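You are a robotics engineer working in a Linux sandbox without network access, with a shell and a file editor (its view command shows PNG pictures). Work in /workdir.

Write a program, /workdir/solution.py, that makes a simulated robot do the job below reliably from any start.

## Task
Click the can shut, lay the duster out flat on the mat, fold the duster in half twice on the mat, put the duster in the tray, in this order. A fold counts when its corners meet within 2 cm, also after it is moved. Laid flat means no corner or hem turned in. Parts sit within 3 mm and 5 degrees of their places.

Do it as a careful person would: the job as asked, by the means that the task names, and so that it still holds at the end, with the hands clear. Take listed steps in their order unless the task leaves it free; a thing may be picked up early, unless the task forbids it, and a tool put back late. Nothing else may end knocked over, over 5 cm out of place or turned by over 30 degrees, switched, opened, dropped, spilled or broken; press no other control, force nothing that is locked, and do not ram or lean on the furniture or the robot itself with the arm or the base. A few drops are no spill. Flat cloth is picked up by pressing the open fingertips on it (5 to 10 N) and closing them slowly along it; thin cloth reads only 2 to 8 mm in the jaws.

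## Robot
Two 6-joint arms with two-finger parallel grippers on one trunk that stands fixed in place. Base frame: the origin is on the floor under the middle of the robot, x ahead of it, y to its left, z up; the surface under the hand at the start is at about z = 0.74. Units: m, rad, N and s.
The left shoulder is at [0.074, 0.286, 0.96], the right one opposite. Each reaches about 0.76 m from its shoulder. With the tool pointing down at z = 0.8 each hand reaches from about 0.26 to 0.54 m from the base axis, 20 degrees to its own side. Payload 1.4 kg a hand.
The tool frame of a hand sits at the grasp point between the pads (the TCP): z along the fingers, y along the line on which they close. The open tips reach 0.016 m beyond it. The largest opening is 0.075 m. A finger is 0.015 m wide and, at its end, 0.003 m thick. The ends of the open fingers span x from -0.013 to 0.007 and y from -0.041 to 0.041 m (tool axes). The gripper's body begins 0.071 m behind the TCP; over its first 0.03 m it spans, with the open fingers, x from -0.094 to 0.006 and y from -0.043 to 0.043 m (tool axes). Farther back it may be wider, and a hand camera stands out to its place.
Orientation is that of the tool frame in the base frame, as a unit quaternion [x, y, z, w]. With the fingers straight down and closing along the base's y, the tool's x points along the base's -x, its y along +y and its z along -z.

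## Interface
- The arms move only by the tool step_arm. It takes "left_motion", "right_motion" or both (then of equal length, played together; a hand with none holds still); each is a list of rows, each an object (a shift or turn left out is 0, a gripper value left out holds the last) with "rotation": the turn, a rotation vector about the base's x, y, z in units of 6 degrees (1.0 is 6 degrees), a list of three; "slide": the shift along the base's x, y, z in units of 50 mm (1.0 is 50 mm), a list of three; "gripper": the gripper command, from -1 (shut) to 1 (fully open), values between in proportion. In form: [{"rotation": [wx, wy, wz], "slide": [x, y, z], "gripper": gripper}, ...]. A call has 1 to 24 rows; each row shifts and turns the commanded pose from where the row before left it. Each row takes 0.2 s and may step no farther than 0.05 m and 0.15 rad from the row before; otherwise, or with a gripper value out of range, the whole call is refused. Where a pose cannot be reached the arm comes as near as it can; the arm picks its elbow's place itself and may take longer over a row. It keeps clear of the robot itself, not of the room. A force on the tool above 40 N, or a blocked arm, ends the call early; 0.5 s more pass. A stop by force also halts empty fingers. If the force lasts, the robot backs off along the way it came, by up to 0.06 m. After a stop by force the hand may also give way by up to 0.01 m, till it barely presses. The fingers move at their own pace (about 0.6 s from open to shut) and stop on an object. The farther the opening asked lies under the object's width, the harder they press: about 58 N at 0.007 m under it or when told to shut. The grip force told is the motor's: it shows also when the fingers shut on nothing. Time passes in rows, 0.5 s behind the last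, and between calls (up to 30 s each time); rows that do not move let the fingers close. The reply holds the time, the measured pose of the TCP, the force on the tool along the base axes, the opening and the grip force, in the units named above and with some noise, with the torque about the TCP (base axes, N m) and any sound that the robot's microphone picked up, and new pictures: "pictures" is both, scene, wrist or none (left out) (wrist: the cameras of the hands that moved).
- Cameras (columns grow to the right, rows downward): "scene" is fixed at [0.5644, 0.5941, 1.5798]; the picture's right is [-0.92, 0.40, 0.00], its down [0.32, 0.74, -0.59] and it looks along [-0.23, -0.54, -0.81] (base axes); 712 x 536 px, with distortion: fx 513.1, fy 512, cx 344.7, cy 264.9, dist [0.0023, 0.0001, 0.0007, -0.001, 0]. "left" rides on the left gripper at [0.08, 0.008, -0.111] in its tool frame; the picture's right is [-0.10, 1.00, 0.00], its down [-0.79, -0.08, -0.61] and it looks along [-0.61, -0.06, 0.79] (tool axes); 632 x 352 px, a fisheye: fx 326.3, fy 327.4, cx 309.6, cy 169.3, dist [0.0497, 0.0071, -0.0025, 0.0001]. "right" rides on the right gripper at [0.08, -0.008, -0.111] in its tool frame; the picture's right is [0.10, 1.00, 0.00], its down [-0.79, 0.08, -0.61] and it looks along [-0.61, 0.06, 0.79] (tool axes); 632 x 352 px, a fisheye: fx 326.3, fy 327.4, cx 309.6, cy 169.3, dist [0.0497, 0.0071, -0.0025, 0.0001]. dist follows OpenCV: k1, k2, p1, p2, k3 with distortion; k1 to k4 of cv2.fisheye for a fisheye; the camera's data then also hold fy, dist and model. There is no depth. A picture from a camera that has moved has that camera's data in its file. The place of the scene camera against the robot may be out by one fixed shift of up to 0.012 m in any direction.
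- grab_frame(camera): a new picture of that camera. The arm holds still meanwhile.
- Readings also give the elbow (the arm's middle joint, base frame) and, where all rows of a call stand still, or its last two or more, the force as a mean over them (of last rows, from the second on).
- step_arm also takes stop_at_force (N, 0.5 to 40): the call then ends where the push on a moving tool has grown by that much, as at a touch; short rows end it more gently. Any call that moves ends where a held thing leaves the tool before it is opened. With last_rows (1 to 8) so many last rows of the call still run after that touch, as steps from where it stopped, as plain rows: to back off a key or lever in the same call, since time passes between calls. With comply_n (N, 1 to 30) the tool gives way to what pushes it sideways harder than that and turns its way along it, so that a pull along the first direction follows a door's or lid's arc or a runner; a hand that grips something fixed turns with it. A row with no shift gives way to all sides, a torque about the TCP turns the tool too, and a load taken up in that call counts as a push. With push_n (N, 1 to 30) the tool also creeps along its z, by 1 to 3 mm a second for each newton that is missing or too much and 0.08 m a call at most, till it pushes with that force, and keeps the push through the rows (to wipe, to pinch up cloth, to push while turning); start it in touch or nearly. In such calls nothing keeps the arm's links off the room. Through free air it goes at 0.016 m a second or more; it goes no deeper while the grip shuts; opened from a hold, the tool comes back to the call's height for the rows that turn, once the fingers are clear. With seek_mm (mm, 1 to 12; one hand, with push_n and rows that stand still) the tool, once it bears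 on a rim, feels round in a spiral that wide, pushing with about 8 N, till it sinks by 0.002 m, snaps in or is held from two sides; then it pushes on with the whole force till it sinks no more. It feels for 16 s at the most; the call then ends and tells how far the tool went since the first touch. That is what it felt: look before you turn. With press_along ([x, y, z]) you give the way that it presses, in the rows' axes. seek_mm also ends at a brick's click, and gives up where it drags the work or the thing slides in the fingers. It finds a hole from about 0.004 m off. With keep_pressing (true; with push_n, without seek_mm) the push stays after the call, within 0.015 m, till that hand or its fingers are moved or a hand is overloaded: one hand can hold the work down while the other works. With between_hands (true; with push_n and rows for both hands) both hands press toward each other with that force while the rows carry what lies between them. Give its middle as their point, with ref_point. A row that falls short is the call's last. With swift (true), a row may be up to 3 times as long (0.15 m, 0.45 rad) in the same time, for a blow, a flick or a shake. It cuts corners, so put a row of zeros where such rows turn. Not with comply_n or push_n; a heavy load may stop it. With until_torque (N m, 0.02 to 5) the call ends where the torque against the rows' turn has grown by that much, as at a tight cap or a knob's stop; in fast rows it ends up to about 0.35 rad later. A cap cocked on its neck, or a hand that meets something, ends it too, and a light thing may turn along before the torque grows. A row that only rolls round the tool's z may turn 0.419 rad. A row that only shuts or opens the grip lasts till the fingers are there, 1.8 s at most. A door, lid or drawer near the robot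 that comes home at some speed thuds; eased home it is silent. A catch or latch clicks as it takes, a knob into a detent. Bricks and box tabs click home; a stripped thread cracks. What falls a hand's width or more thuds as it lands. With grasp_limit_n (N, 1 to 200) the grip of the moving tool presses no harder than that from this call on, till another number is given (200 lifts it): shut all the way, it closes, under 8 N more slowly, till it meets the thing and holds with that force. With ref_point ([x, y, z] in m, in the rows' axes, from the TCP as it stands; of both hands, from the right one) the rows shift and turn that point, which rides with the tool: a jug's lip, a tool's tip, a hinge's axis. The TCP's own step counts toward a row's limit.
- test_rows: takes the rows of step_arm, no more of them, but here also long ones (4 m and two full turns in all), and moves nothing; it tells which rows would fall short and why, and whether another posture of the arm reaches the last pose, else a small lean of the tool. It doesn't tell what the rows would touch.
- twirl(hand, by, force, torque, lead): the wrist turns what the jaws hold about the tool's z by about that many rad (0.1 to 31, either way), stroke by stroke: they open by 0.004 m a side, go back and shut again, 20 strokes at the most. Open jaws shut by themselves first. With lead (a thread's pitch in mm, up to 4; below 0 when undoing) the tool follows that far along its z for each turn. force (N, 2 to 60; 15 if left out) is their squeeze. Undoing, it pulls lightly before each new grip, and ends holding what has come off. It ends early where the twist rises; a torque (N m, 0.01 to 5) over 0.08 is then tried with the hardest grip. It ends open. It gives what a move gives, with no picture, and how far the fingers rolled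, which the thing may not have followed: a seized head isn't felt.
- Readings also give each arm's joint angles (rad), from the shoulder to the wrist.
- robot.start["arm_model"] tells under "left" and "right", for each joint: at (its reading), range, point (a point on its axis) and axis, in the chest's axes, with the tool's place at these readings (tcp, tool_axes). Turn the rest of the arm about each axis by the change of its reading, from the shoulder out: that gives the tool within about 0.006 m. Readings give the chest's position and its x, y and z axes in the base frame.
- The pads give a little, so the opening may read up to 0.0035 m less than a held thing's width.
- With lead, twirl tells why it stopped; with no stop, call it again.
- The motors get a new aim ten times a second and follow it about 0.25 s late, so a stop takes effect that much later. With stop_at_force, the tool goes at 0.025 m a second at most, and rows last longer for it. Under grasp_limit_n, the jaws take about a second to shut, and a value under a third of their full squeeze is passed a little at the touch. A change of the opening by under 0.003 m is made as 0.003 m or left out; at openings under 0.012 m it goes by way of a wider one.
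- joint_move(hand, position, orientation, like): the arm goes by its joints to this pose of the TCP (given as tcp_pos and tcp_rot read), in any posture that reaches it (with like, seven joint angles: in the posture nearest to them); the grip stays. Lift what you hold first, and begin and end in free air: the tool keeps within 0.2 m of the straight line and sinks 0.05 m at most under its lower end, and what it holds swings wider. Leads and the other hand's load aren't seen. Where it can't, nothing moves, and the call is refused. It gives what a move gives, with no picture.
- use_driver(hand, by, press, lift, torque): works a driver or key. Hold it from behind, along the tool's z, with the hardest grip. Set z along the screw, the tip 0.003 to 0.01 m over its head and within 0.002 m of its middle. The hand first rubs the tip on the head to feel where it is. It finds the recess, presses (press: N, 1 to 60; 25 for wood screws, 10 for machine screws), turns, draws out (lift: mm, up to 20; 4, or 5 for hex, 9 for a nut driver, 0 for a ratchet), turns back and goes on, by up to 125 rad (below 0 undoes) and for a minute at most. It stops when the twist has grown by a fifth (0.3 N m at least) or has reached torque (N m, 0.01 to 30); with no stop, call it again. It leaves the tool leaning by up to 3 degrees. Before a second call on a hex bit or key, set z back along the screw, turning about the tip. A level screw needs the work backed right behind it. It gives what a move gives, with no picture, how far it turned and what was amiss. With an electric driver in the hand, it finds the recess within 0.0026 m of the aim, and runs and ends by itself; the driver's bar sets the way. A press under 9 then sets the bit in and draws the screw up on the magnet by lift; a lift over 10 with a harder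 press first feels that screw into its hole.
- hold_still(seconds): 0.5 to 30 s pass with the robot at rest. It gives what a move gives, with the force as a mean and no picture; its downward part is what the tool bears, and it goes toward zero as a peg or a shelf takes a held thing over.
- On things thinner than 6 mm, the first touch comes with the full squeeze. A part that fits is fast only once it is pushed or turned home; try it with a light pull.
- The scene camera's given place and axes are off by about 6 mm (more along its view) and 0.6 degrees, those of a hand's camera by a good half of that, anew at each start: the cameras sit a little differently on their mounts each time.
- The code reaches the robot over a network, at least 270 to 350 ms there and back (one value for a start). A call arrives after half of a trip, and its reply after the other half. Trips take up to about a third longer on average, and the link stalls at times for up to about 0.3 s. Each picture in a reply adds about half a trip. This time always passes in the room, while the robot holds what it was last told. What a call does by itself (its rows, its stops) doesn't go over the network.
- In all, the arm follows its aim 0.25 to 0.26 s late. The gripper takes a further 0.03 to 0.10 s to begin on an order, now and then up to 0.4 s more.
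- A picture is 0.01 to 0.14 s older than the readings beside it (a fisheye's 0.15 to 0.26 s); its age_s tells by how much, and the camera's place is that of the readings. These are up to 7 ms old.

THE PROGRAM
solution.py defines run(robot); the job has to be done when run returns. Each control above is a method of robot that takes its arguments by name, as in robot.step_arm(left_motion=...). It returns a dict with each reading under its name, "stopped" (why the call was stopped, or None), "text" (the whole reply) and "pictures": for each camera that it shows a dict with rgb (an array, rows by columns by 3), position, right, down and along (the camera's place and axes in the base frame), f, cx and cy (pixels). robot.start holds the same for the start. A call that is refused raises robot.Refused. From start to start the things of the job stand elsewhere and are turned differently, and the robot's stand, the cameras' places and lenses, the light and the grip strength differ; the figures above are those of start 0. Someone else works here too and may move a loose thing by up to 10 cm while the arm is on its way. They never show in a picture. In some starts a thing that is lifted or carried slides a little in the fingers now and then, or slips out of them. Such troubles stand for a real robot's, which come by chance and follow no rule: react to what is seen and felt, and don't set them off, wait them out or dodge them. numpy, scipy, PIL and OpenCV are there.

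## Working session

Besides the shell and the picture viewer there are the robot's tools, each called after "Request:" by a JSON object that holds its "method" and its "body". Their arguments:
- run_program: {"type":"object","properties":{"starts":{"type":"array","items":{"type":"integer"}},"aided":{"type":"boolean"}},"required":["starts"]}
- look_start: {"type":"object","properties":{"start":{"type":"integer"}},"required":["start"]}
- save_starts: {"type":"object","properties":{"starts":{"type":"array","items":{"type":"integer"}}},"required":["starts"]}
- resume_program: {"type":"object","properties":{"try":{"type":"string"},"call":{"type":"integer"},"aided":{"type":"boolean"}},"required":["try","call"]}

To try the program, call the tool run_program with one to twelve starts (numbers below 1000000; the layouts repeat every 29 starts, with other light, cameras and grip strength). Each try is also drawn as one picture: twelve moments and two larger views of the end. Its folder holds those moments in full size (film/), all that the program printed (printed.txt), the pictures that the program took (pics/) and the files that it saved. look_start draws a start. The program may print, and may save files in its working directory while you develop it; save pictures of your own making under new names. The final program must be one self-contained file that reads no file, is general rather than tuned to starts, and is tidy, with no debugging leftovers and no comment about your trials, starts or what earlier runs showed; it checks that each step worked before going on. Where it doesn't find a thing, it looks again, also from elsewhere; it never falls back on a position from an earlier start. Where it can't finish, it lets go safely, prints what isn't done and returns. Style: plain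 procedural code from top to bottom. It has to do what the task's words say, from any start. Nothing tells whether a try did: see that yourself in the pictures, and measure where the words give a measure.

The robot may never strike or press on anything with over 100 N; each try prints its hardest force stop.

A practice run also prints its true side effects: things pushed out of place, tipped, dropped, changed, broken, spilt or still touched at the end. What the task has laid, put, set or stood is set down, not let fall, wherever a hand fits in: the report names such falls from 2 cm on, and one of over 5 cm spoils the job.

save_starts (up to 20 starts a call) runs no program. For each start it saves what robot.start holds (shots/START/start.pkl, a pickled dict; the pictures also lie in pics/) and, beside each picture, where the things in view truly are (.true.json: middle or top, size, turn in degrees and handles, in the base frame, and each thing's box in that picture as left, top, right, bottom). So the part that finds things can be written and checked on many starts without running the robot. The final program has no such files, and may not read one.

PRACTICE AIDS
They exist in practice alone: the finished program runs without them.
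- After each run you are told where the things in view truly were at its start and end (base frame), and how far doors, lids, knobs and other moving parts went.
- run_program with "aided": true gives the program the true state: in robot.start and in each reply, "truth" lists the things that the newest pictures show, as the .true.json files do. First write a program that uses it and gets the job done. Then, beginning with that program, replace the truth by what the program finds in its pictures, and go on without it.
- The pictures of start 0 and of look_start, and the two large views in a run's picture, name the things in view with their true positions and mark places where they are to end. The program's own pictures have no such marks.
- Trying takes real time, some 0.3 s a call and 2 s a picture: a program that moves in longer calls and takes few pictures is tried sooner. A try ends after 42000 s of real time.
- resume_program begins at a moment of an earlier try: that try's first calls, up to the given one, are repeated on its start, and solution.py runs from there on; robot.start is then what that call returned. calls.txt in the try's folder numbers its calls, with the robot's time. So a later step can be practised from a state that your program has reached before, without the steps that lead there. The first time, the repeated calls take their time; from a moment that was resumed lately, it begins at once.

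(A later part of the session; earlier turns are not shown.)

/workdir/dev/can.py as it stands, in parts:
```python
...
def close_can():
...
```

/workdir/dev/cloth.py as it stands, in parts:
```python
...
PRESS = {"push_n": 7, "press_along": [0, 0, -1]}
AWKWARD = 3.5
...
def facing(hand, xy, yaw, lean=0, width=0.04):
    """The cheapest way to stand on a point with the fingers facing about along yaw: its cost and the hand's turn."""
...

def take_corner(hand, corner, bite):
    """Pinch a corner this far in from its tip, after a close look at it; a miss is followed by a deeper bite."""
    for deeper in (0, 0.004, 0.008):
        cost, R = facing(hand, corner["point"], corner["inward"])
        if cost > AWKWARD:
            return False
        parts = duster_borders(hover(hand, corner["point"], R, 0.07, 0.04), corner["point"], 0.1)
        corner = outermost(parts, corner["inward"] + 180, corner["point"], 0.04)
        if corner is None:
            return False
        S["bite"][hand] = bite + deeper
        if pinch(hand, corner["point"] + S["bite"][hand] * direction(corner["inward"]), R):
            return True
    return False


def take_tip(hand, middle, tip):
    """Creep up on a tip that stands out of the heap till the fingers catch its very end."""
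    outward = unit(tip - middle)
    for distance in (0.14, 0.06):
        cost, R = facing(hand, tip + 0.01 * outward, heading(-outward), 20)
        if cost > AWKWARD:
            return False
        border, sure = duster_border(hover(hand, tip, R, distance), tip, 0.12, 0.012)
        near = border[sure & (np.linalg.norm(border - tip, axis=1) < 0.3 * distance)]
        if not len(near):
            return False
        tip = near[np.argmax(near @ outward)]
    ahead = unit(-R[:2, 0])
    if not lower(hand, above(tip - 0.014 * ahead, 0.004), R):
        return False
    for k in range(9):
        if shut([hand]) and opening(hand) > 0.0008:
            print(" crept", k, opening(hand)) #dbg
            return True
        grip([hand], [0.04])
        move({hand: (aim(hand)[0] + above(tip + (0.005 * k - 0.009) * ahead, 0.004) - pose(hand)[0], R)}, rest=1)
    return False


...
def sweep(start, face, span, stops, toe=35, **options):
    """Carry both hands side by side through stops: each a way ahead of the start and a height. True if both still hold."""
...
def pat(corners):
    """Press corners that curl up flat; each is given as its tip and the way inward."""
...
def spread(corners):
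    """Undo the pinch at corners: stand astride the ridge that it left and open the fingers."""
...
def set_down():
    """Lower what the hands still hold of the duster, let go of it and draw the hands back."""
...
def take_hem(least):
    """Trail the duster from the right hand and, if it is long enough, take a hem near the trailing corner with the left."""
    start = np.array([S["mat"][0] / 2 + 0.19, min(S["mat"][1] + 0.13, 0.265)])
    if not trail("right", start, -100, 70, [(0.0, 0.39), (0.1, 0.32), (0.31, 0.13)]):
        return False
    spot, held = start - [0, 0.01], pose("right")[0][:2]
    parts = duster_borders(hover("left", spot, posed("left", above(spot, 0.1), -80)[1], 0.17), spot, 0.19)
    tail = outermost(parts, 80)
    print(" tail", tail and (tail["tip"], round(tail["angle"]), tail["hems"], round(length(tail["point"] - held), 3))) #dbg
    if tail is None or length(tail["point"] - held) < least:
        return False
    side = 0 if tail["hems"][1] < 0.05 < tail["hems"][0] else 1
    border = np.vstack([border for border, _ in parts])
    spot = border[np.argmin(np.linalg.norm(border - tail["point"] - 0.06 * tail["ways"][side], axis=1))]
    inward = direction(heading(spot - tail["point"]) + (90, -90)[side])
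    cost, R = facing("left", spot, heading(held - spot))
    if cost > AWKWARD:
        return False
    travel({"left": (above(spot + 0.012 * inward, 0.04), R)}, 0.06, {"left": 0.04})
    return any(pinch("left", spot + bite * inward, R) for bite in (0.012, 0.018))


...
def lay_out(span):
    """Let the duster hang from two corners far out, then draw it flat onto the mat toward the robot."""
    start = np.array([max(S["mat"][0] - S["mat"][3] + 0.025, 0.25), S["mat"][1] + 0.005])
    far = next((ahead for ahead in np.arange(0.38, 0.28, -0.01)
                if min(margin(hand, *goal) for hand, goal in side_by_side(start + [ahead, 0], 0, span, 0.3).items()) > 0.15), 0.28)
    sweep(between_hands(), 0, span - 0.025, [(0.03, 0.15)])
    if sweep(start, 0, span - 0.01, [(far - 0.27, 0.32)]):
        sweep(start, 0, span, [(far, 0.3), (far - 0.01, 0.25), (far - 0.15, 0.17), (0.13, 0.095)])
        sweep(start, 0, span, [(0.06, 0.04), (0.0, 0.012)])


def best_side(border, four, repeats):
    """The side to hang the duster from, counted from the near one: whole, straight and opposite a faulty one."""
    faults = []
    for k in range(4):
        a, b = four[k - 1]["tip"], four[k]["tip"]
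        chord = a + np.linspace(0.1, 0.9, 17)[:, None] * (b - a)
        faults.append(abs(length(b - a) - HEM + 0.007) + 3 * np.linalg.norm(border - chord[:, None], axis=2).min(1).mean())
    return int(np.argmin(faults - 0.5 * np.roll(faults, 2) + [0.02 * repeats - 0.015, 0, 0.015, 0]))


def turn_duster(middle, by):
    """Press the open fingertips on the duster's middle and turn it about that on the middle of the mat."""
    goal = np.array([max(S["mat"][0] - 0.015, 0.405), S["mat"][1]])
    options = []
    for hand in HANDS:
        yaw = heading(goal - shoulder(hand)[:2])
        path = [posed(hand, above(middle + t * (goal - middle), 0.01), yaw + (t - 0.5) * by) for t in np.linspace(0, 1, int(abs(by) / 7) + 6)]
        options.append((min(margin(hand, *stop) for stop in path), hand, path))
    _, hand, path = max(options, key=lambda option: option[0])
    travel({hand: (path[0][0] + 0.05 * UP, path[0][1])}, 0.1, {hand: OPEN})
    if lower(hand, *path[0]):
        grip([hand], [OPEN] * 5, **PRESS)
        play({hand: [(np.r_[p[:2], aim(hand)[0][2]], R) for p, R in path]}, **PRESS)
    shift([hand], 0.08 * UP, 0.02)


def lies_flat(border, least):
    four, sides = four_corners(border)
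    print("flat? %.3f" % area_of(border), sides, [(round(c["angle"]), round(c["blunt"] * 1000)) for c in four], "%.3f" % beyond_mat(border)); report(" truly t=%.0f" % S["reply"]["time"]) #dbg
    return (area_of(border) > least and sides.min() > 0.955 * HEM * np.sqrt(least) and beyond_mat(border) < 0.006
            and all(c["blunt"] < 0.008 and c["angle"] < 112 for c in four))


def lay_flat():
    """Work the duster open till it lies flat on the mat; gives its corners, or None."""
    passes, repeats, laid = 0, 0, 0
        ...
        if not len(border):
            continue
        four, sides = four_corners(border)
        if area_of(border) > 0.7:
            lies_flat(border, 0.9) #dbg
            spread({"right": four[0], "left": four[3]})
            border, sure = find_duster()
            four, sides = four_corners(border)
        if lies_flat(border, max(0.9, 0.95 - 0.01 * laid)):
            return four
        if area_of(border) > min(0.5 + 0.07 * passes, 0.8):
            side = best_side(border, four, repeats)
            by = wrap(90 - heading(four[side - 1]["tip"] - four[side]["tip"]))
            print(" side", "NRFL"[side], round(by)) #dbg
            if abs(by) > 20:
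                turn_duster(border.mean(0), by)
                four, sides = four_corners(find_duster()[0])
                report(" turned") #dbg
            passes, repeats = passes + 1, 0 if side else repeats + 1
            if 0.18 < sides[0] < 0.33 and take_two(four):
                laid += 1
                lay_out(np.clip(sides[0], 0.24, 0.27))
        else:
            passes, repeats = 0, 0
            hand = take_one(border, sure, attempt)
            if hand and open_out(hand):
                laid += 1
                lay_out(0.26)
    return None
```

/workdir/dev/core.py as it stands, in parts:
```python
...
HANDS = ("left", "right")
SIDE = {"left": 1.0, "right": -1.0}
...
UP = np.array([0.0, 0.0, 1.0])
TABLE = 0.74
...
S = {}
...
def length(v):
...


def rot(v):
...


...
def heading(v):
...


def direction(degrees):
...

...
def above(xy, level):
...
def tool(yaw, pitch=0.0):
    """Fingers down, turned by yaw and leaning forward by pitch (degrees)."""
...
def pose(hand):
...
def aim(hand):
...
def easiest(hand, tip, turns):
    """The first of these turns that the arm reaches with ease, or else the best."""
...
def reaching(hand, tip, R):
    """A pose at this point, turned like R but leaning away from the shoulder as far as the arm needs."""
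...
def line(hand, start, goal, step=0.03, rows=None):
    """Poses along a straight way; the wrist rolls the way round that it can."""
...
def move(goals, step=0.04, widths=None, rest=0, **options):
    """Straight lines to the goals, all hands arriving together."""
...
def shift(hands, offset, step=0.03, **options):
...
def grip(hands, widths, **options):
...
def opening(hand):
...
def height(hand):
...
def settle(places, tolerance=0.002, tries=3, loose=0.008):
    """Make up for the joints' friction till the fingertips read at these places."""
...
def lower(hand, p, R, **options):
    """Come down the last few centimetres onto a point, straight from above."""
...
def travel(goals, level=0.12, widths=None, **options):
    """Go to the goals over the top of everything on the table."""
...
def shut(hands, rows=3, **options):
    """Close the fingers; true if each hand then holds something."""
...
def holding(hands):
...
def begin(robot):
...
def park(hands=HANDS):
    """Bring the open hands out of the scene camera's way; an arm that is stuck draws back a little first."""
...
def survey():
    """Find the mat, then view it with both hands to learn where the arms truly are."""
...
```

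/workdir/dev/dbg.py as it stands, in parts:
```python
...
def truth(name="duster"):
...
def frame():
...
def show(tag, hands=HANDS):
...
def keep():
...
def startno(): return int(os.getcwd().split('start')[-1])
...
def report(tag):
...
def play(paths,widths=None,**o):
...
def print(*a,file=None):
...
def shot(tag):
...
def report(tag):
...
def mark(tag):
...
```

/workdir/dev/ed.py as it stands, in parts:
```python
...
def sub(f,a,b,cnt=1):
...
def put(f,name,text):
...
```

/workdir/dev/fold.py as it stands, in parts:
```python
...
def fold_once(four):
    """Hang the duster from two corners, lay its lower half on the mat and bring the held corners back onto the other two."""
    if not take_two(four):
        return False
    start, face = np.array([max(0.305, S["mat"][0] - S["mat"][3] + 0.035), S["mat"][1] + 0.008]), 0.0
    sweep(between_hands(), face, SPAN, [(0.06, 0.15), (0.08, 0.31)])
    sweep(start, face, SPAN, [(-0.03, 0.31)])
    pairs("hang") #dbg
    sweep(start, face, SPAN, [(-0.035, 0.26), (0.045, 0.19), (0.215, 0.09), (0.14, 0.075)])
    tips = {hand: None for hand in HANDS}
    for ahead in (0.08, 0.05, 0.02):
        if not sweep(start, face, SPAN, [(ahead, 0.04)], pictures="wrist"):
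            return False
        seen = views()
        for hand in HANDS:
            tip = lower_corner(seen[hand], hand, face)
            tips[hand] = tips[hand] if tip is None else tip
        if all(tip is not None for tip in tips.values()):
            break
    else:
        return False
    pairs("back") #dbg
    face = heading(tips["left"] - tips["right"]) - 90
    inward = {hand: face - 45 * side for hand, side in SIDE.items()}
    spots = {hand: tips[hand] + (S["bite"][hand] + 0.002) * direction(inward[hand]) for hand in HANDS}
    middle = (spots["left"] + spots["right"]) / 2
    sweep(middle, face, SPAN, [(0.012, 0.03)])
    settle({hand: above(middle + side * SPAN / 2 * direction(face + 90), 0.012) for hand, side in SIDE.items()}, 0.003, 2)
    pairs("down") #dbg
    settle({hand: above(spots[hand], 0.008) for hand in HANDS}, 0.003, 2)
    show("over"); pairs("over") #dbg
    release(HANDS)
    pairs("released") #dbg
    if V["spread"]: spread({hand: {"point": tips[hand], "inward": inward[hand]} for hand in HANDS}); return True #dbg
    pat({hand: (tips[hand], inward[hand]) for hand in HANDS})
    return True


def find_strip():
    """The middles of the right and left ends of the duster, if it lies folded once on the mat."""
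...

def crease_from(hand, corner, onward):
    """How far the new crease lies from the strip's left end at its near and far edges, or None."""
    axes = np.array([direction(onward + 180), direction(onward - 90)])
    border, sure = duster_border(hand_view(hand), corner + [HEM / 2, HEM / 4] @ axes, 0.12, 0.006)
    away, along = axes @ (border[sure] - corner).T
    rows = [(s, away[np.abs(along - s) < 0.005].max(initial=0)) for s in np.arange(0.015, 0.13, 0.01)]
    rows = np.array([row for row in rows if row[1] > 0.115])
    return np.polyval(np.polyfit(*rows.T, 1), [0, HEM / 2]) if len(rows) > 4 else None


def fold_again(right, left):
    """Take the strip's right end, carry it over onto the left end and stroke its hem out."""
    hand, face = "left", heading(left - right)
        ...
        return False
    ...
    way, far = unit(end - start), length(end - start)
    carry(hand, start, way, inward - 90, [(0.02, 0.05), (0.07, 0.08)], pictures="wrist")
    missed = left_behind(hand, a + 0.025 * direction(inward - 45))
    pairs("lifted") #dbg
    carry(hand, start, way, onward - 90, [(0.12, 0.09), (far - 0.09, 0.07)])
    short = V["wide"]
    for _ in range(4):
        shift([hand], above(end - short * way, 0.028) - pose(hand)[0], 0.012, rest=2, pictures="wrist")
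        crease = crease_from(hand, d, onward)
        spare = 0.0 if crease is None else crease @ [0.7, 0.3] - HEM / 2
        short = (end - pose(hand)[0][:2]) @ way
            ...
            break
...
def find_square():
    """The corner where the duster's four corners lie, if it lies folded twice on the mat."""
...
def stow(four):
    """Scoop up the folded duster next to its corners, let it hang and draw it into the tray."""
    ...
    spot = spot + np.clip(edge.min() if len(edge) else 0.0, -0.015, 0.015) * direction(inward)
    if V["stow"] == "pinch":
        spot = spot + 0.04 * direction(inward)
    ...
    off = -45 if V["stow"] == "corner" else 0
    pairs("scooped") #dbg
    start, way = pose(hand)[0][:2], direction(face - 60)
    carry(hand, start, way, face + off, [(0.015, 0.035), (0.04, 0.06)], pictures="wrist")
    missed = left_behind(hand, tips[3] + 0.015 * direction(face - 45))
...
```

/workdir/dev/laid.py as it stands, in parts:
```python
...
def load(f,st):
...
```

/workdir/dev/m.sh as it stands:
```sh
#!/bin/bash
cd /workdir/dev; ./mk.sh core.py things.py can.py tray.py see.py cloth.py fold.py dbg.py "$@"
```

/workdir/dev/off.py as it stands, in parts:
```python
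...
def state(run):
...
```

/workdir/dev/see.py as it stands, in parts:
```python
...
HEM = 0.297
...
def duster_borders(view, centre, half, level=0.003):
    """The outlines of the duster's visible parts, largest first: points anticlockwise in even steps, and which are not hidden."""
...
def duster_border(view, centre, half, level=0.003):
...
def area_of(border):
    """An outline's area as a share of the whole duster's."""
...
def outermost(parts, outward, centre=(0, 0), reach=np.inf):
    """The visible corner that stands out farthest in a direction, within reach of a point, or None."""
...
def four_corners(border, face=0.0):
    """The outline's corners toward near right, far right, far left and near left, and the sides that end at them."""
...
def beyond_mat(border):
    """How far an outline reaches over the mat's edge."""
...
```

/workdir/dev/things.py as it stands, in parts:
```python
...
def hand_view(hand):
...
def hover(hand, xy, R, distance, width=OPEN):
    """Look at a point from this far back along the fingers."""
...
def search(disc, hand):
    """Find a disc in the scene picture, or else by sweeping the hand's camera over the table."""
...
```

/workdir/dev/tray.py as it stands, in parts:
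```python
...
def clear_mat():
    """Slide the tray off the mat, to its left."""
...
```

View /workdir/tmp/a.png

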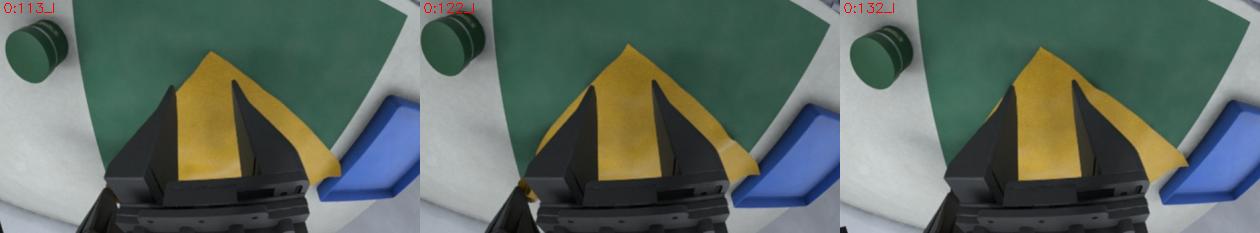

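```bash
cd /workdir/dev; cat > misses.py <<'P'
import sys,re,glob,pickle,numpy as np
for r in sorted(sum((glob.glob('/workdir/runs/%s_*'%a) for a in sys.argv[1:]),[]),key=lambda r:(int(r.split('start')[1]),r)):
    L=open(r+'/log.txt').read().split('\n'); out={'l':[], 'r':[]}
    for i,l in enumerate(L):
        if 'shut<pinch' in l and 'take_corner' in L[i+1]:
            o=float(re.search(r' o([\d.]+)',L[i+1])[1]); out[l.split()[2]].append(('%.1f'%float(re.search(r' r(-?[\d.]+) f',L[i-1])[1]))+('X' if o<0.8 else ''))
    st=pickle.load(open(r+'/state.pkl','rb'))
    print(r[-11:].strip('/'),*[h[0]+str(np.round(st['tip'][h]*1000).astype(int))+' '+' '.join(out[h[0]]) for h in('left','right')])
P
python3 misses.py 070 072
```

```text
070_start0 l[ 1 -2  3] -0.5X -0.8 1.0 0.2X 0.3 r[-6  1 -2] 0.3 0.7 -0.4 1.1
072_start0 l[ 1 -2  4] -1.5X -1.7X -1.6X 0.3 -0.4 r[-6  1 -3] -0.1 0.1
070_start1 l[ 2  0 -3] -0.6 -0.7 r[ 8 -4 -5] -0.3
072_start1 l[ 2  0 -3] -1.1 -1.1 r[ 8 -4 -5] -0.1X 0.3
070_start3 l[ 2  4 -4] -1.5X -1.7X -1.8X -0.4X 0.5 -0.8 -0.6 r[-7  0  4] -0.0 -0.2 -0.5
072_start3 l[ 2  4 -4] -0.7 -0.9 -1.3 r[-7 -1  4] 0.8X 0.9 -1.0X -0.5
070_start5 l[ 1  4 -5] -0.6X -1.1 -0.5 0.7 0.3 0.3 -0.3 r[ 3 -2 -1] 2.4 0.2 1.1 1.2X 1.8 0.8 1.3 0.6 -0.3X 2.2 1.0 0.7X 0.1
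072_start5 l[ 1  4 -5] -0.2 -0.0 0.9 0.4 r[ 3 -2 -1] 0.2 1.3 -0.5X -1.1
070_start8 l[ 4  6 -7] 0.2 0.1 -0.0 -0.2 0.2 0.6 0.0 r[ 1 -2 -6] -0.5 -0.2 1.1 -0.5 0.1 0.4
072_start8 l[ 4  6 -7] 0.3 0.2 r[ 1 -2 -6] -0.6
070_start9 l[-2 -1  3] 0.1 0.2 0.1 r[ 0  1 -7] 0.3 0.2
072_start9 l[-2 -1  3] 0.2X -0.3 1.9 0.4 r[ 0  1 -7] 0.4 -0.5 -1.6X -1.3 0.1
070_start11 l[-1 -1 -2] -0.9 -0.2 0.2 0.1 -0.6 -1.0 r[ 3  1 -5] -0.0 0.1 0.2 1.5 1.3 1.7 1.2
072_start11 l[-1 -1 -2] -1.4 -0.4 r[ 3  2 -5] -0.5
070_start14 l[ 2  2 -2] -1.0 -0.6 -0.0 -0.7 -0.3 r[-3 -7  2] 0.2 0.6 1.8 0.5 0.2 0.8 1.9 1.1 1.5 0.2 1.9 0.0
072_start14 l[ 2  2 -2] -0.3 -0.0 0.1 r[-2 -7  2] -0.4 -0.4
070_start16 l[-2  1  2] -0.2 0.2 -0.1 0.5 r[-2  1  1] -0.1 0.2 -0.8
072_start16 l[-2  1  1] -0.1 -0.5 0.1X 0.6 r[-2  1  1] 0.4 0.7
070_start17 l[-3  2  0] 0.1 0.0 -0.2 0.6 -0.3X -1.1X -0.9 r[ 0  0 -3] 0.1 1.8 -0.1 1.4 0.2 -0.3 0.5 0.2
072_start17 l[-3  2  0] -0.7 -1.0 0.2 r[ 0  0 -3] 0.8 -0.1
070_start21 l[ 1  3 -1] -0.3 -0.3 0.2 -0.3 -0.4 -0.5X -0.5 0.3 r[-5  0  3] -0.1 -0.2 0.1 2.9 1.1X 1.7 1.3 1.1 2.1 0.9 1.0
072_start21 l[ 1  3 -1] -0.4 0.0 r[-5  1  3] 0.4
070_start28 l[ 0 -1  4] -1.2 -1.2 r[ 2 -3 -2] -0.1
072_start28 l[ 0 -1  4] -0.4X -0.8X -0.9X r[ 2 -3 -2] 0.0
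```

```bash
cd /workdir/dev; python3 - <<'P'
exec(open('ed.py').read())
put('cloth.py','pinch','''
def tilted(R, way, degrees):
    """The hand's turn with its side toward this way raised."""
    return rot(np.radians(degrees) * np.r_[way[1], -way[0], 0]) @ R


def press(hand, R, width, rows=5):
    """Press the fingertips down, making up for what the wrist lags behind this turn."""
    p, Q = aim(hand)
    return play({hand: [(p, R @ pose(hand)[1].T @ Q)] + [None] * rows}, {hand: width}, **PRESS)


def pinch(hand, xy, R, width=0.04, level=0.008):
    """Press the open fingertips down, close them slowly and lift a little."""
    if not lower(hand, above(xy, level), R, widths={hand: width}):
        return False
    press(hand, R, width)
    z, roll = height(hand), np.degrees(pose(hand)[1][2, 1]) #dbg
    shut([hand], 6, **PRESS)
    move({hand: (above(aim(hand)[0], 0.02), R)}, 0.012, rest=1)
    print(" pinch %s %s w %.0f roll %.1f/%.1f lean %.0f z %.1f o %.1f" % (hand, sys._getframe(1).f_code.co_name, width * 1000, np.degrees(R[2, 1]), roll, np.degrees(np.arcsin(-R[2, 0])), z * 1000, opening(hand) * 1000)) #dbg
    return holding([hand]) and opening(hand) > 0.0012
''')
put('cloth.py','take_corner','''
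def take_corner(hand, corner, bite):
    """Pinch a corner this far in from its tip, after a close look at it; a miss is followed by another kind of bite."""
    first = V["first"].pop(); V["first"].insert(0, first) #dbg
    for deeper, width, tilt in ((0, first, 0), (0.003, 0.098 - first, 0), (0.004, 0.06, 3), (0.006, 0.06, -3)):
        cost, R = facing(hand, corner["point"], corner["inward"], width=width)
        if cost > AWKWARD:
            continue
        parts = duster_borders(hover(hand, corner["point"], R, 0.07, width), corner["point"], 0.1)
        corner = outermost(parts, corner["inward"] + 180, corner["point"], 0.04)
        if corner is None:
            return False
        S["bite"][hand] = bite + deeper
        if pinch(hand, corner["point"] + S["bite"][hand] * direction(corner["inward"]), tilted(R, R[:, 1], tilt), width):
            return True
    return False
''')
sub('cloth.py','if shut([hand]) and opening(hand) > 0.0008:','if shut([hand]) and opening(hand) > 0.0014:')
sub('cloth.py','''    return any(pinch("left", spot + bite * inward, R) for bite in (0.012, 0.018))''','''    return any(pinch("left", spot + bite * inward, tilted(R, R[:, 1] * (R[:2, 1] @ inward), tilt))
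               for bite, tilt in ((0.008, 3), (0.024, 0), (0.012, 5)))''')
sub('cloth.py','''        sweep(start, 0, span, [(0.06, 0.04), (0.0, 0.012)])''','''        sweep(start, 0, span + 0.018, [(0.06, 0.04), (0.0, 0.012)])''')
sub('cloth.py','[0.02 * repeats - 0.015, 0, 0.015, 0]','[0.03 * repeats - 0.03, 0, 1, 0]')
put('cloth.py','turn_duster','''
def turn_duster(four, by):
    """Press on two opposite corners and steer the duster round on the mat by this angle."""
    right, left = (four[k + (by < 0)]["point"] for k in (0, 2))
    middle, goal = (right + left) / 2, np.array([max(S["mat"][0] - 0.02, 0.39), S["mat"][1] - 0.005])
    radius, paths = length(left - right) / 2 - 0.045, {hand: [] for hand in HANDS}
    for t in np.linspace(0, 1, 17):
        for hand, side in SIDE.items():
            spot = middle + t * (goal - middle) + side * radius * direction(heading(left - right) + t * by)
            paths[hand].append(reaching(hand, above(spot, 0.0), tool((t - 0.5) * by - 15 * side)))
    travel({hand: (paths[hand][0][0] + 0.045 * UP, paths[hand][0][1]) for hand in HANDS}, 0.1, {hand: 0 for hand in HANDS})
    if settle({hand: paths[hand][0][0] + 0.025 * UP for hand in HANDS}, 0.005, loose=0.012):
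        going = grip(HANDS, [0] * 12, **PRESS)
        for k in range(1, 17, 4):
            going = going and play({hand: [(np.r_[p[:2], aim(hand)[0][2]], R) for p, R in paths[hand][k:k + 4]] for hand in HANDS}, **PRESS)
    shift(HANDS, 0.08 * UP, 0.02)
''')
put('cloth.py','lies_flat','''
def lies_flat(border, least):
    """Whether an outline is that of the whole duster on the mat, with no corner or hem turned in."""
    four, sides = four_corners(border)
    across = [length(four[k]["point"] - four[k + 2]["point"]) for k in (0, 1)]
    print("flat? %.3f" % area_of(border), sides, np.array(across), [(round(c["angle"]), round(c["blunt"] * 1000)) for c in four], "%.3f" % beyond_mat(border)); report(" truly t=%.0f" % S["reply"]["time"]) #dbg
    return (area_of(border) > least and sides.min() > 0.26 and min(across) > 0.388 and beyond_mat(border) < 0.006
            and all(c["blunt"] < 0.008 and c["angle"] < 110 for c in four[1:3]))
''')
sub('cloth.py','max(0.9, 0.95 - 0.01 * laid)','max(0.895, 0.935 - 0.01 * laid)')
sub('cloth.py','''            if abs(by) > 20:
                turn_duster(border.mean(0), by)''','''            if abs(by) > 30:
                turn_duster(four, np.clip(by, -100, 100))''')
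sub('cloth.py','lay_out(np.clip(sides[0], 0.24, 0.27))','lay_out(np.clip(sides[0], 0.245, 0.265))')
sub('cloth.py','lay_out(0.26)','lay_out(0.258)')
sub('fold.py','''    if V["spread"]: spread({hand: {"point": tips[hand], "inward": inward[hand]} for hand in HANDS}); return True #dbg
    pat({hand: (tips[hand], inward[hand]) for hand in HANDS})
''','''    spread({hand: {"point": tips[hand], "inward": inward[hand]} for hand in HANDS})
''')
for t in ('    pairs("hang") #dbg\n','    pairs("back") #dbg\n','    pairs("down") #dbg\n','    show("over"); pairs("over") #dbg\n'): sub('fold.py',t,'')
put('fold.py','scoop','''
def scoop(hand, spot, inward, yaw, width, tilt):
    """With one finger on the cloth and one on the mat before its edge, push all layers up against the first."""
    way = direction(inward)
    start = spot + (width / 2 - 0.007) * way
    R = easiest(hand, above(start, 0), (tilted(tool(yaw, lean), way, tilt) for lean in range(0, 40, 3)))[1]
    travel({hand: (above(start - 0.008 * way, 0.05), R)}, 0.06, {hand: width})
    if not lower(hand, above(start, 0.011), R):
        return False
    press(hand, R, width, 7)
    film(hand, "r%.1f" % np.degrees(pose(hand)[1][2, 1])) #dbg
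    p, R = aim(hand)
    play({hand: line(hand, (p, R), (p + np.r_[(width / 2 + 0.002) * way, 0], R), rows=8) + [None]}, {hand: np.linspace(width, 0, 9)[1:]}, **PRESS)
    shut([hand], 1)
    print(" scoop %.1f z %.1f o %.1f" % ((pose(hand)[0][:2] - spot) @ way * 1000, height(hand) * 1000, opening(hand) * 1000)); film(hand, "o%.1f" % (opening(hand) * 1000)) #dbg
    return holding([hand])
''')
put('fold.py','crease_from','''
def folded_width(hand, corner, onward):
    """How far the new crease lies from the strip's left end at its near and far edges, or None."""
    axes = np.array([direction(onward + 180), direction(onward - 90)])
    border, sure = duster_border(hand_view(hand), corner + [HEM / 4, HEM / 4] @ axes, 0.16, 0.004)
    away, along = axes @ (border[sure] - corner).T
    lines = []
    for part, pick in ((away < 0.015, np.min), (away > 0.11, np.max)):
        rows = [(s, away[part & (np.abs(along - s) < 0.005)]) for s in np.arange(0.015, 0.13, 0.01)]
        rows = np.array([(s, pick(row)) for s, row in rows if len(row)])
        lines.append(np.polyval(np.polyfit(*rows.T, 1), [0, HEM / 2]) if len(rows) > 4 else None)
    print(" lines", lines) #dbg
    return None if lines[1] is None else lines[1] - (0 if lines[0] is None else np.clip(lines[0], -0.02, 0.01))
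''')
sub('fold.py','crease = crease_from(hand, d, onward)','crease = folded_width(hand, d, onward)')
sub('fold.py','crease @ [0.7, 0.3] - HEM / 2','crease @ [0.8, 0.2] - HEM / 2 + 0.002')
sub('fold.py','[(0.02, 0.05), (0.07, 0.08)], pictures="wrist")','[(0.03, 0.03), (0.07, 0.055)], pictures="wrist")\n    film(hand, "lift") #dbg')
sub('fold.py','[(0.12, 0.09), (far - 0.09, 0.07)]','[(0.12, 0.075), (far - 0.09, 0.06)]')
sub('fold.py','    short = V["wide"]\n','    short = 0.06\n')
s=open('fold.py').read(); i=s.index('    if V["stow"] == "pinch":'); j=s.index('    pairs("scooped")')
s=s[:i]+'''    if not scoop(hand, spot, inward, face, V["swide"], V["stilt"]):
        return False
'''+s[j:].replace('face + off','face').replace('''[(0.015, 0.035), (0.04, 0.06)], pictures="wrist")''','''[(0.02, 0.03), (0.045, 0.055)], pictures="wrist")
    film(hand, "lift") #dbg''')
open('fold.py','w').write(s)
P
cat >> dbg.py <<'P'
def film(hand,tag):
    im=(S['reply'] if hand in S['reply'].get('pictures',{}) else S['robot'].grab_frame(camera=hand))['pictures'][hand]['rgb'][::-1,::-1,::-1]; COUNT[0]+=1; cv2.imwrite('w%03d_%s.jpg'%(COUNT[0],tag),im)
def pairs(tag):
    t=truth(); c=frame()(t['own_corners']); c=c[np.argsort(c[:,1])]
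    print('#%d'%shot(tag),tag.strip(),'%.2f'%t['lies_open'],((c-TABLE*UP)*1000).round().astype(int).tolist(),[d for d in sorted(round(length(c[i]-c[j])*1000) for i,j in [(0,1),(1,2),(2,3),(3,0),(0,2),(1,3)]) if d<200][-2:]); return c
P
cat > e35.py <<'P'
V={}; LIMIT=520
def run(robot):
    n=[0,1,3,5,8,9,11,14,16,17,21,28].index(startno())
    V.update(first=[0.04,0.058,0.058], wide=(0.044,0.054)[n%2], at=0.42, tilt=3.5, swide=(0.05,0.062)[n//2%2], stilt=(6,5)[n//2%2]); print(V)
    begin(robot); survey(); frame()
    ok=close_can(); mark('can %s'%ok)
    if not ok: return
    park(); clear_mat(); mark('tray')
    flat=lay_flat(); mark('flat %s'%bool(flat))
    if flat and fold_once(flat):
        ends=find_strip(); mark('once')
        if ends and fold_again(*ends):
            c=find_square(); mark('twice')
            if c and stow(c):
                set_down(); mark('stowed'); pairs('stowed')
    set_down(); keep()
P
./m.sh e35.py
```

```text
dups ['play', 'report', 'pairs']
```

Request:
{"method": "run_program", "body": {"starts": [0,1,3,5,8,9,11,14,16,17,21,28], "aided": true}}

```text
start 0: the program ran to its end; ended at 574 s after 255 calls; force stops 0; side effects: none; picture: runs/074_start0/film.png
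truly, at the start (base frame, m): wax can middle [0.321, -0.156, 0.759], turned -100.0 degrees; wax can lid middle [0.328, -0.326, 0.746], turned 99.0 degrees; duster middle [0.478, -0.141, 0.76], its own corners [[0.409, -0.117, 0.741], [0.409, -0.22, 0.752], [0.515, -0.112, 0.741], [0.473, -0.033, 0.742]], 24% lying open; mat top [0.41, 0.055, 0.74], turned -90.0 degrees; tray top [0.426, 0.296, 0.744], turned -91.0 degrees; crayon middle [0.321, -0.411, 0.748], turned -20.0 degrees; tray middle [0.426, 0.296, 0.755], turned -91.0 degrees
truly, at the end (base frame, m): wax can middle [0.322, -0.156, 0.759], turned -100.0 degrees; wax can lid middle [0.322, -0.156, 0.777], turned 133.0 degrees; duster middle [0.445, 0.377, 0.756], its own corners [[0.394, 0.442, 0.745], [0.391, 0.447, 0.746], [0.375, 0.446, 0.748], [0.405, 0.423, 0.745]], 23% lying open; mat top [0.41, 0.055, 0.74], turned -90.0 degrees; tray top [0.426, 0.374, 0.744], turned -90.0 degrees; crayon middle [0.321, -0.411, 0.748], turned -20.0 degrees; tray middle [0.426, 0.374, 0.755], turned -90.0 degrees; blue shorts middle [0.425, -0.675, 0.766], its own corners (two of the hem, then the upper outer ends) [[0.453, -0.598, 0.741], [0.461, -0.775, 0.741], [0.42, -0.664, 0.761], [0.45, -0.655, 0.768]], the middle of its top edge [0.465, -0.604, 0.765], 21% lying open

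start 1: the program ran to its end; ended at 653 s after 288 calls; force stops 0; side effects: none; picture: runs/074_start1/film.png
truly, at the start (base frame, m): wax can middle [0.304, -0.135, 0.759], turned 50.0 degrees; wax can lid middle [0.271, -0.26, 0.746], turned -110.0 degrees; duster middle [0.491, -0.223, 0.758], its own corners [[0.411, -0.182, 0.741], [0.413, -0.289, 0.749], [0.54, -0.182, 0.742], [0.506, -0.112, 0.741]], 25% lying open; mat top [0.41, 0.055, 0.74], turned -90.0 degrees; tray top [0.461, 0.342, 0.744], turned -100.0 degrees; crayon middle [0.321, -0.411, 0.748], turned -20.0 degrees; tray middle [0.461, 0.342, 0.755], turned -100.0 degrees
truly, at the end (base frame, m): wax can middle [0.304, -0.135, 0.759], turned 50.0 degrees; wax can lid middle [0.304, -0.135, 0.777], turned -86.0 degrees; duster middle [0.38, 0.158, 0.748], its own corners [[0.332, 0.242, 0.756], [0.286, 0.227, 0.756], [0.307, 0.074, 0.748], [0.328, 0.239, 0.741]], 31% lying open; mat top [0.41, 0.055, 0.74], turned -90.0 degrees; tray top [0.469, 0.372, 0.744], turned -93.0 degrees; crayon middle [0.321, -0.411, 0.748], turned -20.0 degrees; tray middle [0.469, 0.372, 0.755], turned -93.0 degrees; blue shorts middle [0.425, -0.675, 0.766], its own corners (two of the hem, then the upper outer ends) [[0.453, -0.598, 0.741], [0.461, -0.775, 0.741], [0.42, -0.664, 0.761], [0.45, -0.655, 0.768]], the middle of its top edge [0.465, -0.604, 0.765], 21% lying open

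start 3: the program ran to its end; ended at 633 s after 270 calls; force stops 0; side effects: none; picture: runs/074_start3/film.png
truly, at the start (base frame, m): wax can middle [0.362, -0.187, 0.759], turned 17.0 degrees; wax can lid middle [0.356, -0.28, 0.746], turned -136.0 degrees; duster middle [0.559, -0.236, 0.758], its own corners [[0.5, -0.213, 0.741], [0.478, -0.297, 0.766], [0.6, -0.203, 0.744], [0.575, -0.129, 0.743]], 25% lying open; mat top [0.46, 0.005, 0.74], turned -90.0 degrees; tray top [0.404, 0.27, 0.744], turned -84.0 degrees; crayon middle [0.371, -0.461, 0.748], turned -20.0 degrees; tray middle [0.404, 0.27, 0.755], turned -84.0 degrees
truly, at the end (base frame, m): wax can middle [0.362, -0.187, 0.759], turned 16.0 degrees; wax can lid middle [0.362, -0.187, 0.777], turned -119.0 degrees; duster middle [0.433, 0.003, 0.742], its own corners [[0.282, -0.135, 0.759], [0.56, -0.116, 0.741], [0.584, 0.145, 0.747], [0.289, 0.147, 0.741]], 94% lying open; mat top [0.46, 0.005, 0.74], turned -90.0 degrees; tray top [0.414, 0.322, 0.744], turned -89.0 degrees; crayon middle [0.371, -0.461, 0.748], turned -20.0 degrees; tray middle [0.414, 0.322, 0.755], turned -89.0 degrees

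start 5: the program ran to its end; ended at 476 s after 206 calls; force stops 0; side effects: none; picture: runs/074_start5/film.png
truly, at the start (base frame, m): wax can middle [0.385, -0.018, 0.759], turned 49.0 degrees; wax can lid middle [0.328, -0.136, 0.746], turned 102.0 degrees; duster middle [0.566, -0.032, 0.761], its own corners [[0.52, 0.029, 0.741], [0.477, -0.042, 0.762], [0.624, -0.02, 0.742], [0.635, 0.037, 0.754]], 22% lying open; mat top [0.46, 0.205, 0.74], turned -90.0 degrees; tray top [0.529, 0.399, 0.744], turned -69.0 degrees; crayon middle [0.371, -0.261, 0.748], turned -20.0 degrees; tray middle [0.529, 0.399, 0.755], turned -69.0 degrees
truly, at the end (base frame, m): wax can middle [0.385, -0.018, 0.759], turned 49.0 degrees; wax can lid middle [0.385, -0.018, 0.777], turned 113.0 degrees; duster middle [0.54, 0.188, 0.755], its own corners [[0.511, 0.141, 0.741], [0.497, 0.167, 0.77], [0.558, 0.148, 0.758], [0.469, 0.154, 0.742]], 25% lying open; mat top [0.46, 0.205, 0.74], turned -90.0 degrees; tray top [0.503, 0.522, 0.744], turned -90.0 degrees; crayon middle [0.371, -0.261, 0.748], turned -20.0 degrees; blue shorts middle [0.475, -0.525, 0.766], its own corners (two of the hem, then the upper outer ends) [[0.503, -0.448, 0.741], [0.511, -0.625, 0.741], [0.47, -0.514, 0.761], [0.5, -0.505, 0.768]], the middle of its top edge [0.515, -0.454, 0.765], 21% lying open; tray middle [0.503, 0.522, 0.755], turned -90.0 degrees

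start 8: the program ran to its end; ended at 455 s after 216 calls; force stops 0; side effects: none; picture: runs/074_start8/film.png
truly, at the start (base frame, m): wax can middle [0.249, -0.092, 0.759], turned 94.0 degrees; wax can lid middle [0.342, -0.175, 0.746], turned -155.0 degrees; duster middle [0.476, -0.07, 0.758], its own corners [[0.427, -0.064, 0.741], [0.396, -0.138, 0.756], [0.512, -0.035, 0.741], [0.474, 0.038, 0.743]], 24% lying open; mat top [0.41, 0.155, 0.74], turned -90.0 degrees; tray top [0.421, 0.405, 0.744], turned -70.0 degrees; crayon middle [0.321, -0.311, 0.748], turned -20.0 degrees; tray middle [0.421, 0.405, 0.755], turned -70.0 degrees
truly, at the end (base frame, m): wax can middle [0.25, -0.093, 0.759], turned 94.0 degrees; wax can lid middle [0.25, -0.093, 0.777], turned -144.0 degrees; duster middle [0.448, 0.485, 0.754], its own corners [[0.374, 0.524, 0.749], [0.375, 0.535, 0.749], [0.373, 0.54, 0.749], [0.378, 0.54, 0.745]], 24% lying open; mat top [0.41, 0.155, 0.74], turned -90.0 degrees; tray top [0.423, 0.472, 0.744], turned -90.0 degrees; crayon middle [0.321, -0.311, 0.748], turned -20.0 degrees; tray middle [0.423, 0.472, 0.755], turned -90.0 degrees; blue shorts middle [0.425, -0.575, 0.766], its own corners (two of the hem, then the upper outer ends) [[0.453, -0.498, 0.741], [0.461, -0.675, 0.741], [0.42, -0.564, 0.761], [0.45, -0.555, 0.768]], the middle of its top edge [0.465, -0.504, 0.765], 21% lying open

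start 9: the program ran to its end; ended at 545 s after 226 calls; force stops 0; side effects: none; picture: runs/074_start9/film.png
truly, at the start (base frame, m): wax can middle [0.284, -0.077, 0.759], turned -150.0 degrees; wax can lid middle [0.306, -0.19, 0.746], turned 112.0 degrees; duster middle [0.526, -0.128, 0.76], its own corners [[0.459, -0.054, 0.741], [0.436, -0.139, 0.758], [0.61, -0.126, 0.741], [0.548, -0.051, 0.741]], 24% lying open; mat top [0.41, 0.155, 0.74], turned -90.0 degrees; tray top [0.449, 0.41, 0.744], turned -73.0 degrees; crayon middle [0.321, -0.311, 0.748], turned -20.0 degrees; tray middle [0.449, 0.41, 0.755], turned -73.0 degrees
truly, at the end (base frame, m): wax can middle [0.284, -0.077, 0.759], turned -150.0 degrees; wax can lid middle [0.284, -0.077, 0.777], turned 125.0 degrees; duster middle [0.391, 0.175, 0.743], its own corners [[0.523, 0.337, 0.741], [0.241, 0.305, 0.741], [0.254, 0.022, 0.741], [0.545, 0.041, 0.741]], 94% lying open; mat top [0.41, 0.155, 0.74], turned -90.0 degrees; tray top [0.453, 0.47, 0.744], turned -90.0 degrees; crayon middle [0.321, -0.311, 0.748], turned -20.0 degrees; blue shorts middle [0.425, -0.575, 0.766], its own corners (two of the hem, then the upper outer ends) [[0.453, -0.498, 0.741], [0.461, -0.675, 0.741], [0.42, -0.564, 0.761], [0.45, -0.555, 0.768]], the middle of its top edge [0.465, -0.504, 0.765], 21% lying open; tray middle [0.453, 0.47, 0.755], turned -90.0 degrees

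start 11: the program ran to its end; ended at 559 s after 223 calls; force stops 0; side effects: none; picture: runs/074_start11/film.png
truly, at the start (base frame, m): wax can middle [0.387, -0.15, 0.759], turned 86.0 degrees; wax can lid middle [0.495, -0.271, 0.746], turned -38.0 degrees; duster middle [0.513, -0.088, 0.757], its own corners [[0.421, -0.098, 0.741], [0.456, -0.155, 0.756], [0.541, -0.003, 0.741], [0.478, -0.008, 0.741]], 22% lying open; mat top [0.46, 0.105, 0.74], turned -90.0 degrees; tray top [0.502, 0.306, 0.744], turned -107.0 degrees; crayon middle [0.371, -0.361, 0.748], turned -20.0 degrees; blue shorts middle [0.475, -0.625, 0.766], its own corners (two of the hem, then the upper outer ends) [[0.503, -0.548, 0.741], [0.511, -0.725, 0.741], [0.47, -0.614, 0.761], [0.5, -0.605, 0.768]], the middle of its top edge [0.515, -0.554, 0.765], 21% lying open; tray middle [0.502, 0.306, 0.755], turned -107.0 degrees
truly, at the end (base frame, m): wax can middle [0.367, -0.138, 0.759], turned 105.0 degrees; wax can lid middle [0.367, -0.138, 0.777], turned 7.0 degrees; duster middle [0.426, 0.109, 0.744], its own corners [[0.284, -0.016, 0.755], [0.28, 0.249, 0.741], [0.571, 0.251, 0.741], [0.567, -0.008, 0.742]], 88% lying open; mat top [0.46, 0.105, 0.74], turned -90.0 degrees; tray top [0.512, 0.423, 0.744], turned -92.0 degrees; crayon middle [0.371, -0.361, 0.748], turned -20.0 degrees; tray middle [0.512, 0.423, 0.755], turned -92.0 degrees; blue shorts middle [0.475, -0.625, 0.766], its own corners (two of the hem, then the upper outer ends) [[0.503, -0.548, 0.741], [0.511, -0.725, 0.741], [0.47, -0.614, 0.761], [0.5, -0.605, 0.768]], the middle of its top edge [0.515, -0.554, 0.765], 21% lying open

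start 14: the program ran to its end; ended at 587 s after 272 calls; force stops 0; side effects: none; picture: runs/074_start14/film.png
truly, at the start (base frame, m): wax can middle [0.288, -0.114, 0.759], turned -30.0 degrees; wax can lid middle [0.381, -0.11, 0.746], turned -24.0 degrees; duster middle [0.557, -0.148, 0.761], its own corners [[0.466, -0.124, 0.741], [0.483, -0.217, 0.752], [0.633, -0.094, 0.741], [0.585, -0.048, 0.758]], 22% lying open; mat top [0.46, 0.105, 0.74], turned -90.0 degrees; tray top [0.396, 0.301, 0.744], turned -91.0 degrees; crayon middle [0.371, -0.361, 0.748], turned -20.0 degrees; tray middle [0.396, 0.301, 0.755], turned -91.0 degrees
truly, at the end (base frame, m): wax can middle [0.289, -0.115, 0.759], turned -31.0 degrees; wax can lid middle [0.289, -0.115, 0.777], turned -44.0 degrees; duster middle [0.436, 0.449, 0.752], its own corners [[0.367, 0.521, 0.752], [0.369, 0.512, 0.751], [0.379, 0.512, 0.762], [0.371, 0.509, 0.754]], 24% lying open; mat top [0.46, 0.105, 0.74], turned -90.0 degrees; tray top [0.408, 0.426, 0.744], turned -90.0 degrees; crayon middle [0.371, -0.361, 0.748], turned -20.0 degrees; tray middle [0.408, 0.426, 0.755], turned -90.0 degrees; blue shorts middle [0.475, -0.625, 0.766], its own corners (two of the hem, then the upper outer ends) [[0.503, -0.548, 0.741], [0.511, -0.725, 0.741], [0.47, -0.614, 0.761], [0.5, -0.605, 0.768]], the middle of its top edge [0.515, -0.554, 0.765], 21% lying open

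start 16: the program ran to its end; ended at 413 s after 182 calls; force stops 0; side effects: none; picture: runs/074_start16/film.png
truly, at the start (base frame, m): wax can middle [0.38, -0.133, 0.759], turned 4.0 degrees; wax can lid middle [0.343, -0.285, 0.746], turned 61.0 degrees; duster middle [0.525, -0.232, 0.756], its own corners [[0.46, -0.195, 0.741], [0.428, -0.286, 0.751], [0.578, -0.216, 0.741], [0.534, -0.131, 0.741]], 29% lying open; mat top [0.46, 0.055, 0.74], turned -90.0 degrees; tray top [0.555, 0.282, 0.744], turned -115.0 degrees; crayon middle [0.371, -0.411, 0.748], turned -20.0 degrees; tray middle [0.555, 0.282, 0.755], turned -115.0 degrees
truly, at the end (base frame, m): wax can middle [0.379, -0.149, 0.759], turned 3.0 degrees; wax can lid middle [0.379, -0.149, 0.777], turned 73.0 degrees; duster middle [0.403, 0.058, 0.742], its own corners [[0.339, 0.201, 0.747], [0.335, -0.083, 0.751], [0.323, -0.084, 0.741], [0.339, 0.211, 0.741]], 52% lying open; mat top [0.46, 0.055, 0.74], turned -90.0 degrees; tray top [0.515, 0.374, 0.744], turned -93.0 degrees; crayon middle [0.371, -0.411, 0.748], turned -20.0 degrees; tray middle [0.515, 0.374, 0.755], turned -93.0 degrees; blue shorts middle [0.475, -0.675, 0.766], its own corners (two of the hem, then the upper outer ends) [[0.503, -0.598, 0.741], [0.511, -0.775, 0.741], [0.47, -0.664, 0.761], [0.5, -0.655, 0.768]], the middle of its top edge [0.515, -0.604, 0.765], 21% lying open

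start 17: the program ran to its end; ended at 403 s after 175 calls; force stops 0; side effects: none; picture: runs/074_start17/film.png
truly, at the start (base frame, m): wax can middle [0.312, -0.273, 0.759], turned 80.0 degrees; wax can lid middle [0.384, -0.114, 0.746], turned -31.0 degrees; duster middle [0.521, -0.217, 0.758], its own corners [[0.472, -0.187, 0.741], [0.432, -0.268, 0.751], [0.586, -0.185, 0.741], [0.559, -0.109, 0.742]], 24% lying open; mat top [0.46, 0.105, 0.74], turned -90.0 degrees; tray top [0.554, 0.325, 0.744], turned -73.0 degrees; crayon middle [0.371, -0.361, 0.748], turned -20.0 degrees; tray middle [0.554, 0.325, 0.755], turned -73.0 degrees
truly, at the end (base frame, m): wax can middle [0.312, -0.274, 0.759], turned 80.0 degrees; wax can lid middle [0.312, -0.274, 0.777], turned -55.0 degrees; duster middle [0.379, 0.128, 0.745], its own corners [[0.306, 0.242, 0.749], [0.321, -0.024, 0.75], [0.273, 0.014, 0.746], [0.357, 0.281, 0.741]], 52% lying open; mat top [0.46, 0.105, 0.74], turned -90.0 degrees; tray top [0.502, 0.416, 0.744], turned -90.0 degrees; crayon middle [0.371, -0.361, 0.748], turned -20.0 degrees; tray middle [0.502, 0.416, 0.755], turned -90.0 degrees; blue shorts middle [0.475, -0.625, 0.766], its own corners (two of the hem, then the upper outer ends) [[0.503, -0.548, 0.741], [0.511, -0.725, 0.741], [0.47, -0.614, 0.761], [0.5, -0.605, 0.768]], the middle of its top edge [0.515, -0.554, 0.765], 21% lying open

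start 21: the program ran to its end; ended at 567 s after 231 calls; force stops 0; side effects: none; picture: runs/074_start21/film.png
truly, at the start (base frame, m): wax can middle [0.376, -0.226, 0.759], turned 168.0 degrees; wax can lid middle [0.322, -0.085, 0.746], turned -122.0 degrees; duster middle [0.544, -0.151, 0.762], its own corners [[0.505, -0.119, 0.741], [0.457, -0.181, 0.756], [0.578, -0.111, 0.757], [0.607, -0.052, 0.745]], 21% lying open; mat top [0.41, 0.155, 0.74], turned -90.0 degrees; tray top [0.441, 0.404, 0.744], turned -129.0 degrees; crayon middle [0.321, -0.311, 0.748], turned -20.0 degrees; blue shorts middle [0.425, -0.575, 0.766], its own corners (two of the hem, then the upper outer ends) [[0.453, -0.498, 0.741], [0.461, -0.675, 0.741], [0.42, -0.564, 0.761], [0.45, -0.555, 0.768]], the middle of its top edge [0.465, -0.504, 0.765], 21% lying open; tray middle [0.441, 0.404, 0.755], turned -129.0 degrees
truly, at the end (base frame, m): wax can middle [0.375, -0.227, 0.759], turned 168.0 degrees; wax can lid middle [0.375, -0.227, 0.777], turned -148.0 degrees; duster middle [0.361, 0.156, 0.743], its own corners [[0.303, 0.027, 0.746], [0.255, 0.304, 0.744], [0.511, 0.289, 0.743], [0.472, 0.002, 0.754]], 80% lying open; mat top [0.41, 0.155, 0.74], turned -90.0 degrees; tray top [0.454, 0.477, 0.744], turned -93.0 degrees; crayon middle [0.321, -0.311, 0.748], turned -20.0 degrees; blue shorts middle [0.425, -0.575, 0.766], its own corners (two of the hem, then the upper outer ends) [[0.453, -0.498, 0.741], [0.461, -0.675, 0.741], [0.42, -0.564, 0.761], [0.45, -0.555, 0.768]], the middle of its top edge [0.465, -0.504, 0.765], 21% lying open; tray middle [0.454, 0.477, 0.755], turned -93.0 degrees

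start 28: the program ran to its end; ended at 424 s after 180 calls; force stops 0; side effects: none; picture: runs/074_start28/film.png
truly, at the start (base frame, m): wax can middle [0.283, -0.196, 0.759], turned -30.0 degrees; wax can lid middle [0.217, -0.286, 0.746], turned 5.0 degrees; duster middle [0.441, -0.258, 0.759], its own corners [[0.388, -0.242, 0.741], [0.371, -0.327, 0.752], [0.492, -0.225, 0.742], [0.449, -0.146, 0.744]], 24% lying open; mat top [0.36, 0.005, 0.74], turned -90.0 degrees; tray top [0.429, 0.245, 0.744], turned -64.0 degrees; crayon middle [0.271, -0.461, 0.748], turned -20.0 degrees; tray middle [0.429, 0.245, 0.755], turned -64.0 degrees
truly, at the end (base frame, m): wax can middle [0.283, -0.198, 0.759], turned -31.0 degrees; wax can lid middle [0.283, -0.198, 0.777], turned 42.0 degrees; duster middle [0.372, -0.005, 0.742], its own corners [[0.24, 0.153, 0.741], [0.228, -0.139, 0.744], [0.494, -0.169, 0.741], [0.534, 0.124, 0.742]], 96% lying open; mat top [0.36, 0.005, 0.74], turned -90.0 degrees; tray top [0.431, 0.317, 0.744], turned -89.0 degrees; crayon middle [0.271, -0.461, 0.748], turned -20.0 degrees; tray middle [0.431, 0.317, 0.755], turned -89.0 degrees; blue shorts middle [0.375, -0.725, 0.766], its own corners (two of the hem, then the upper outer ends) [[0.403, -0.648, 0.741], [0.411, -0.825, 0.741], [0.37, -0.714, 0.761], [0.4, -0.705, 0.768]], the middle of its top edge [0.415, -0.654, 0.765], 21% lying open
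```

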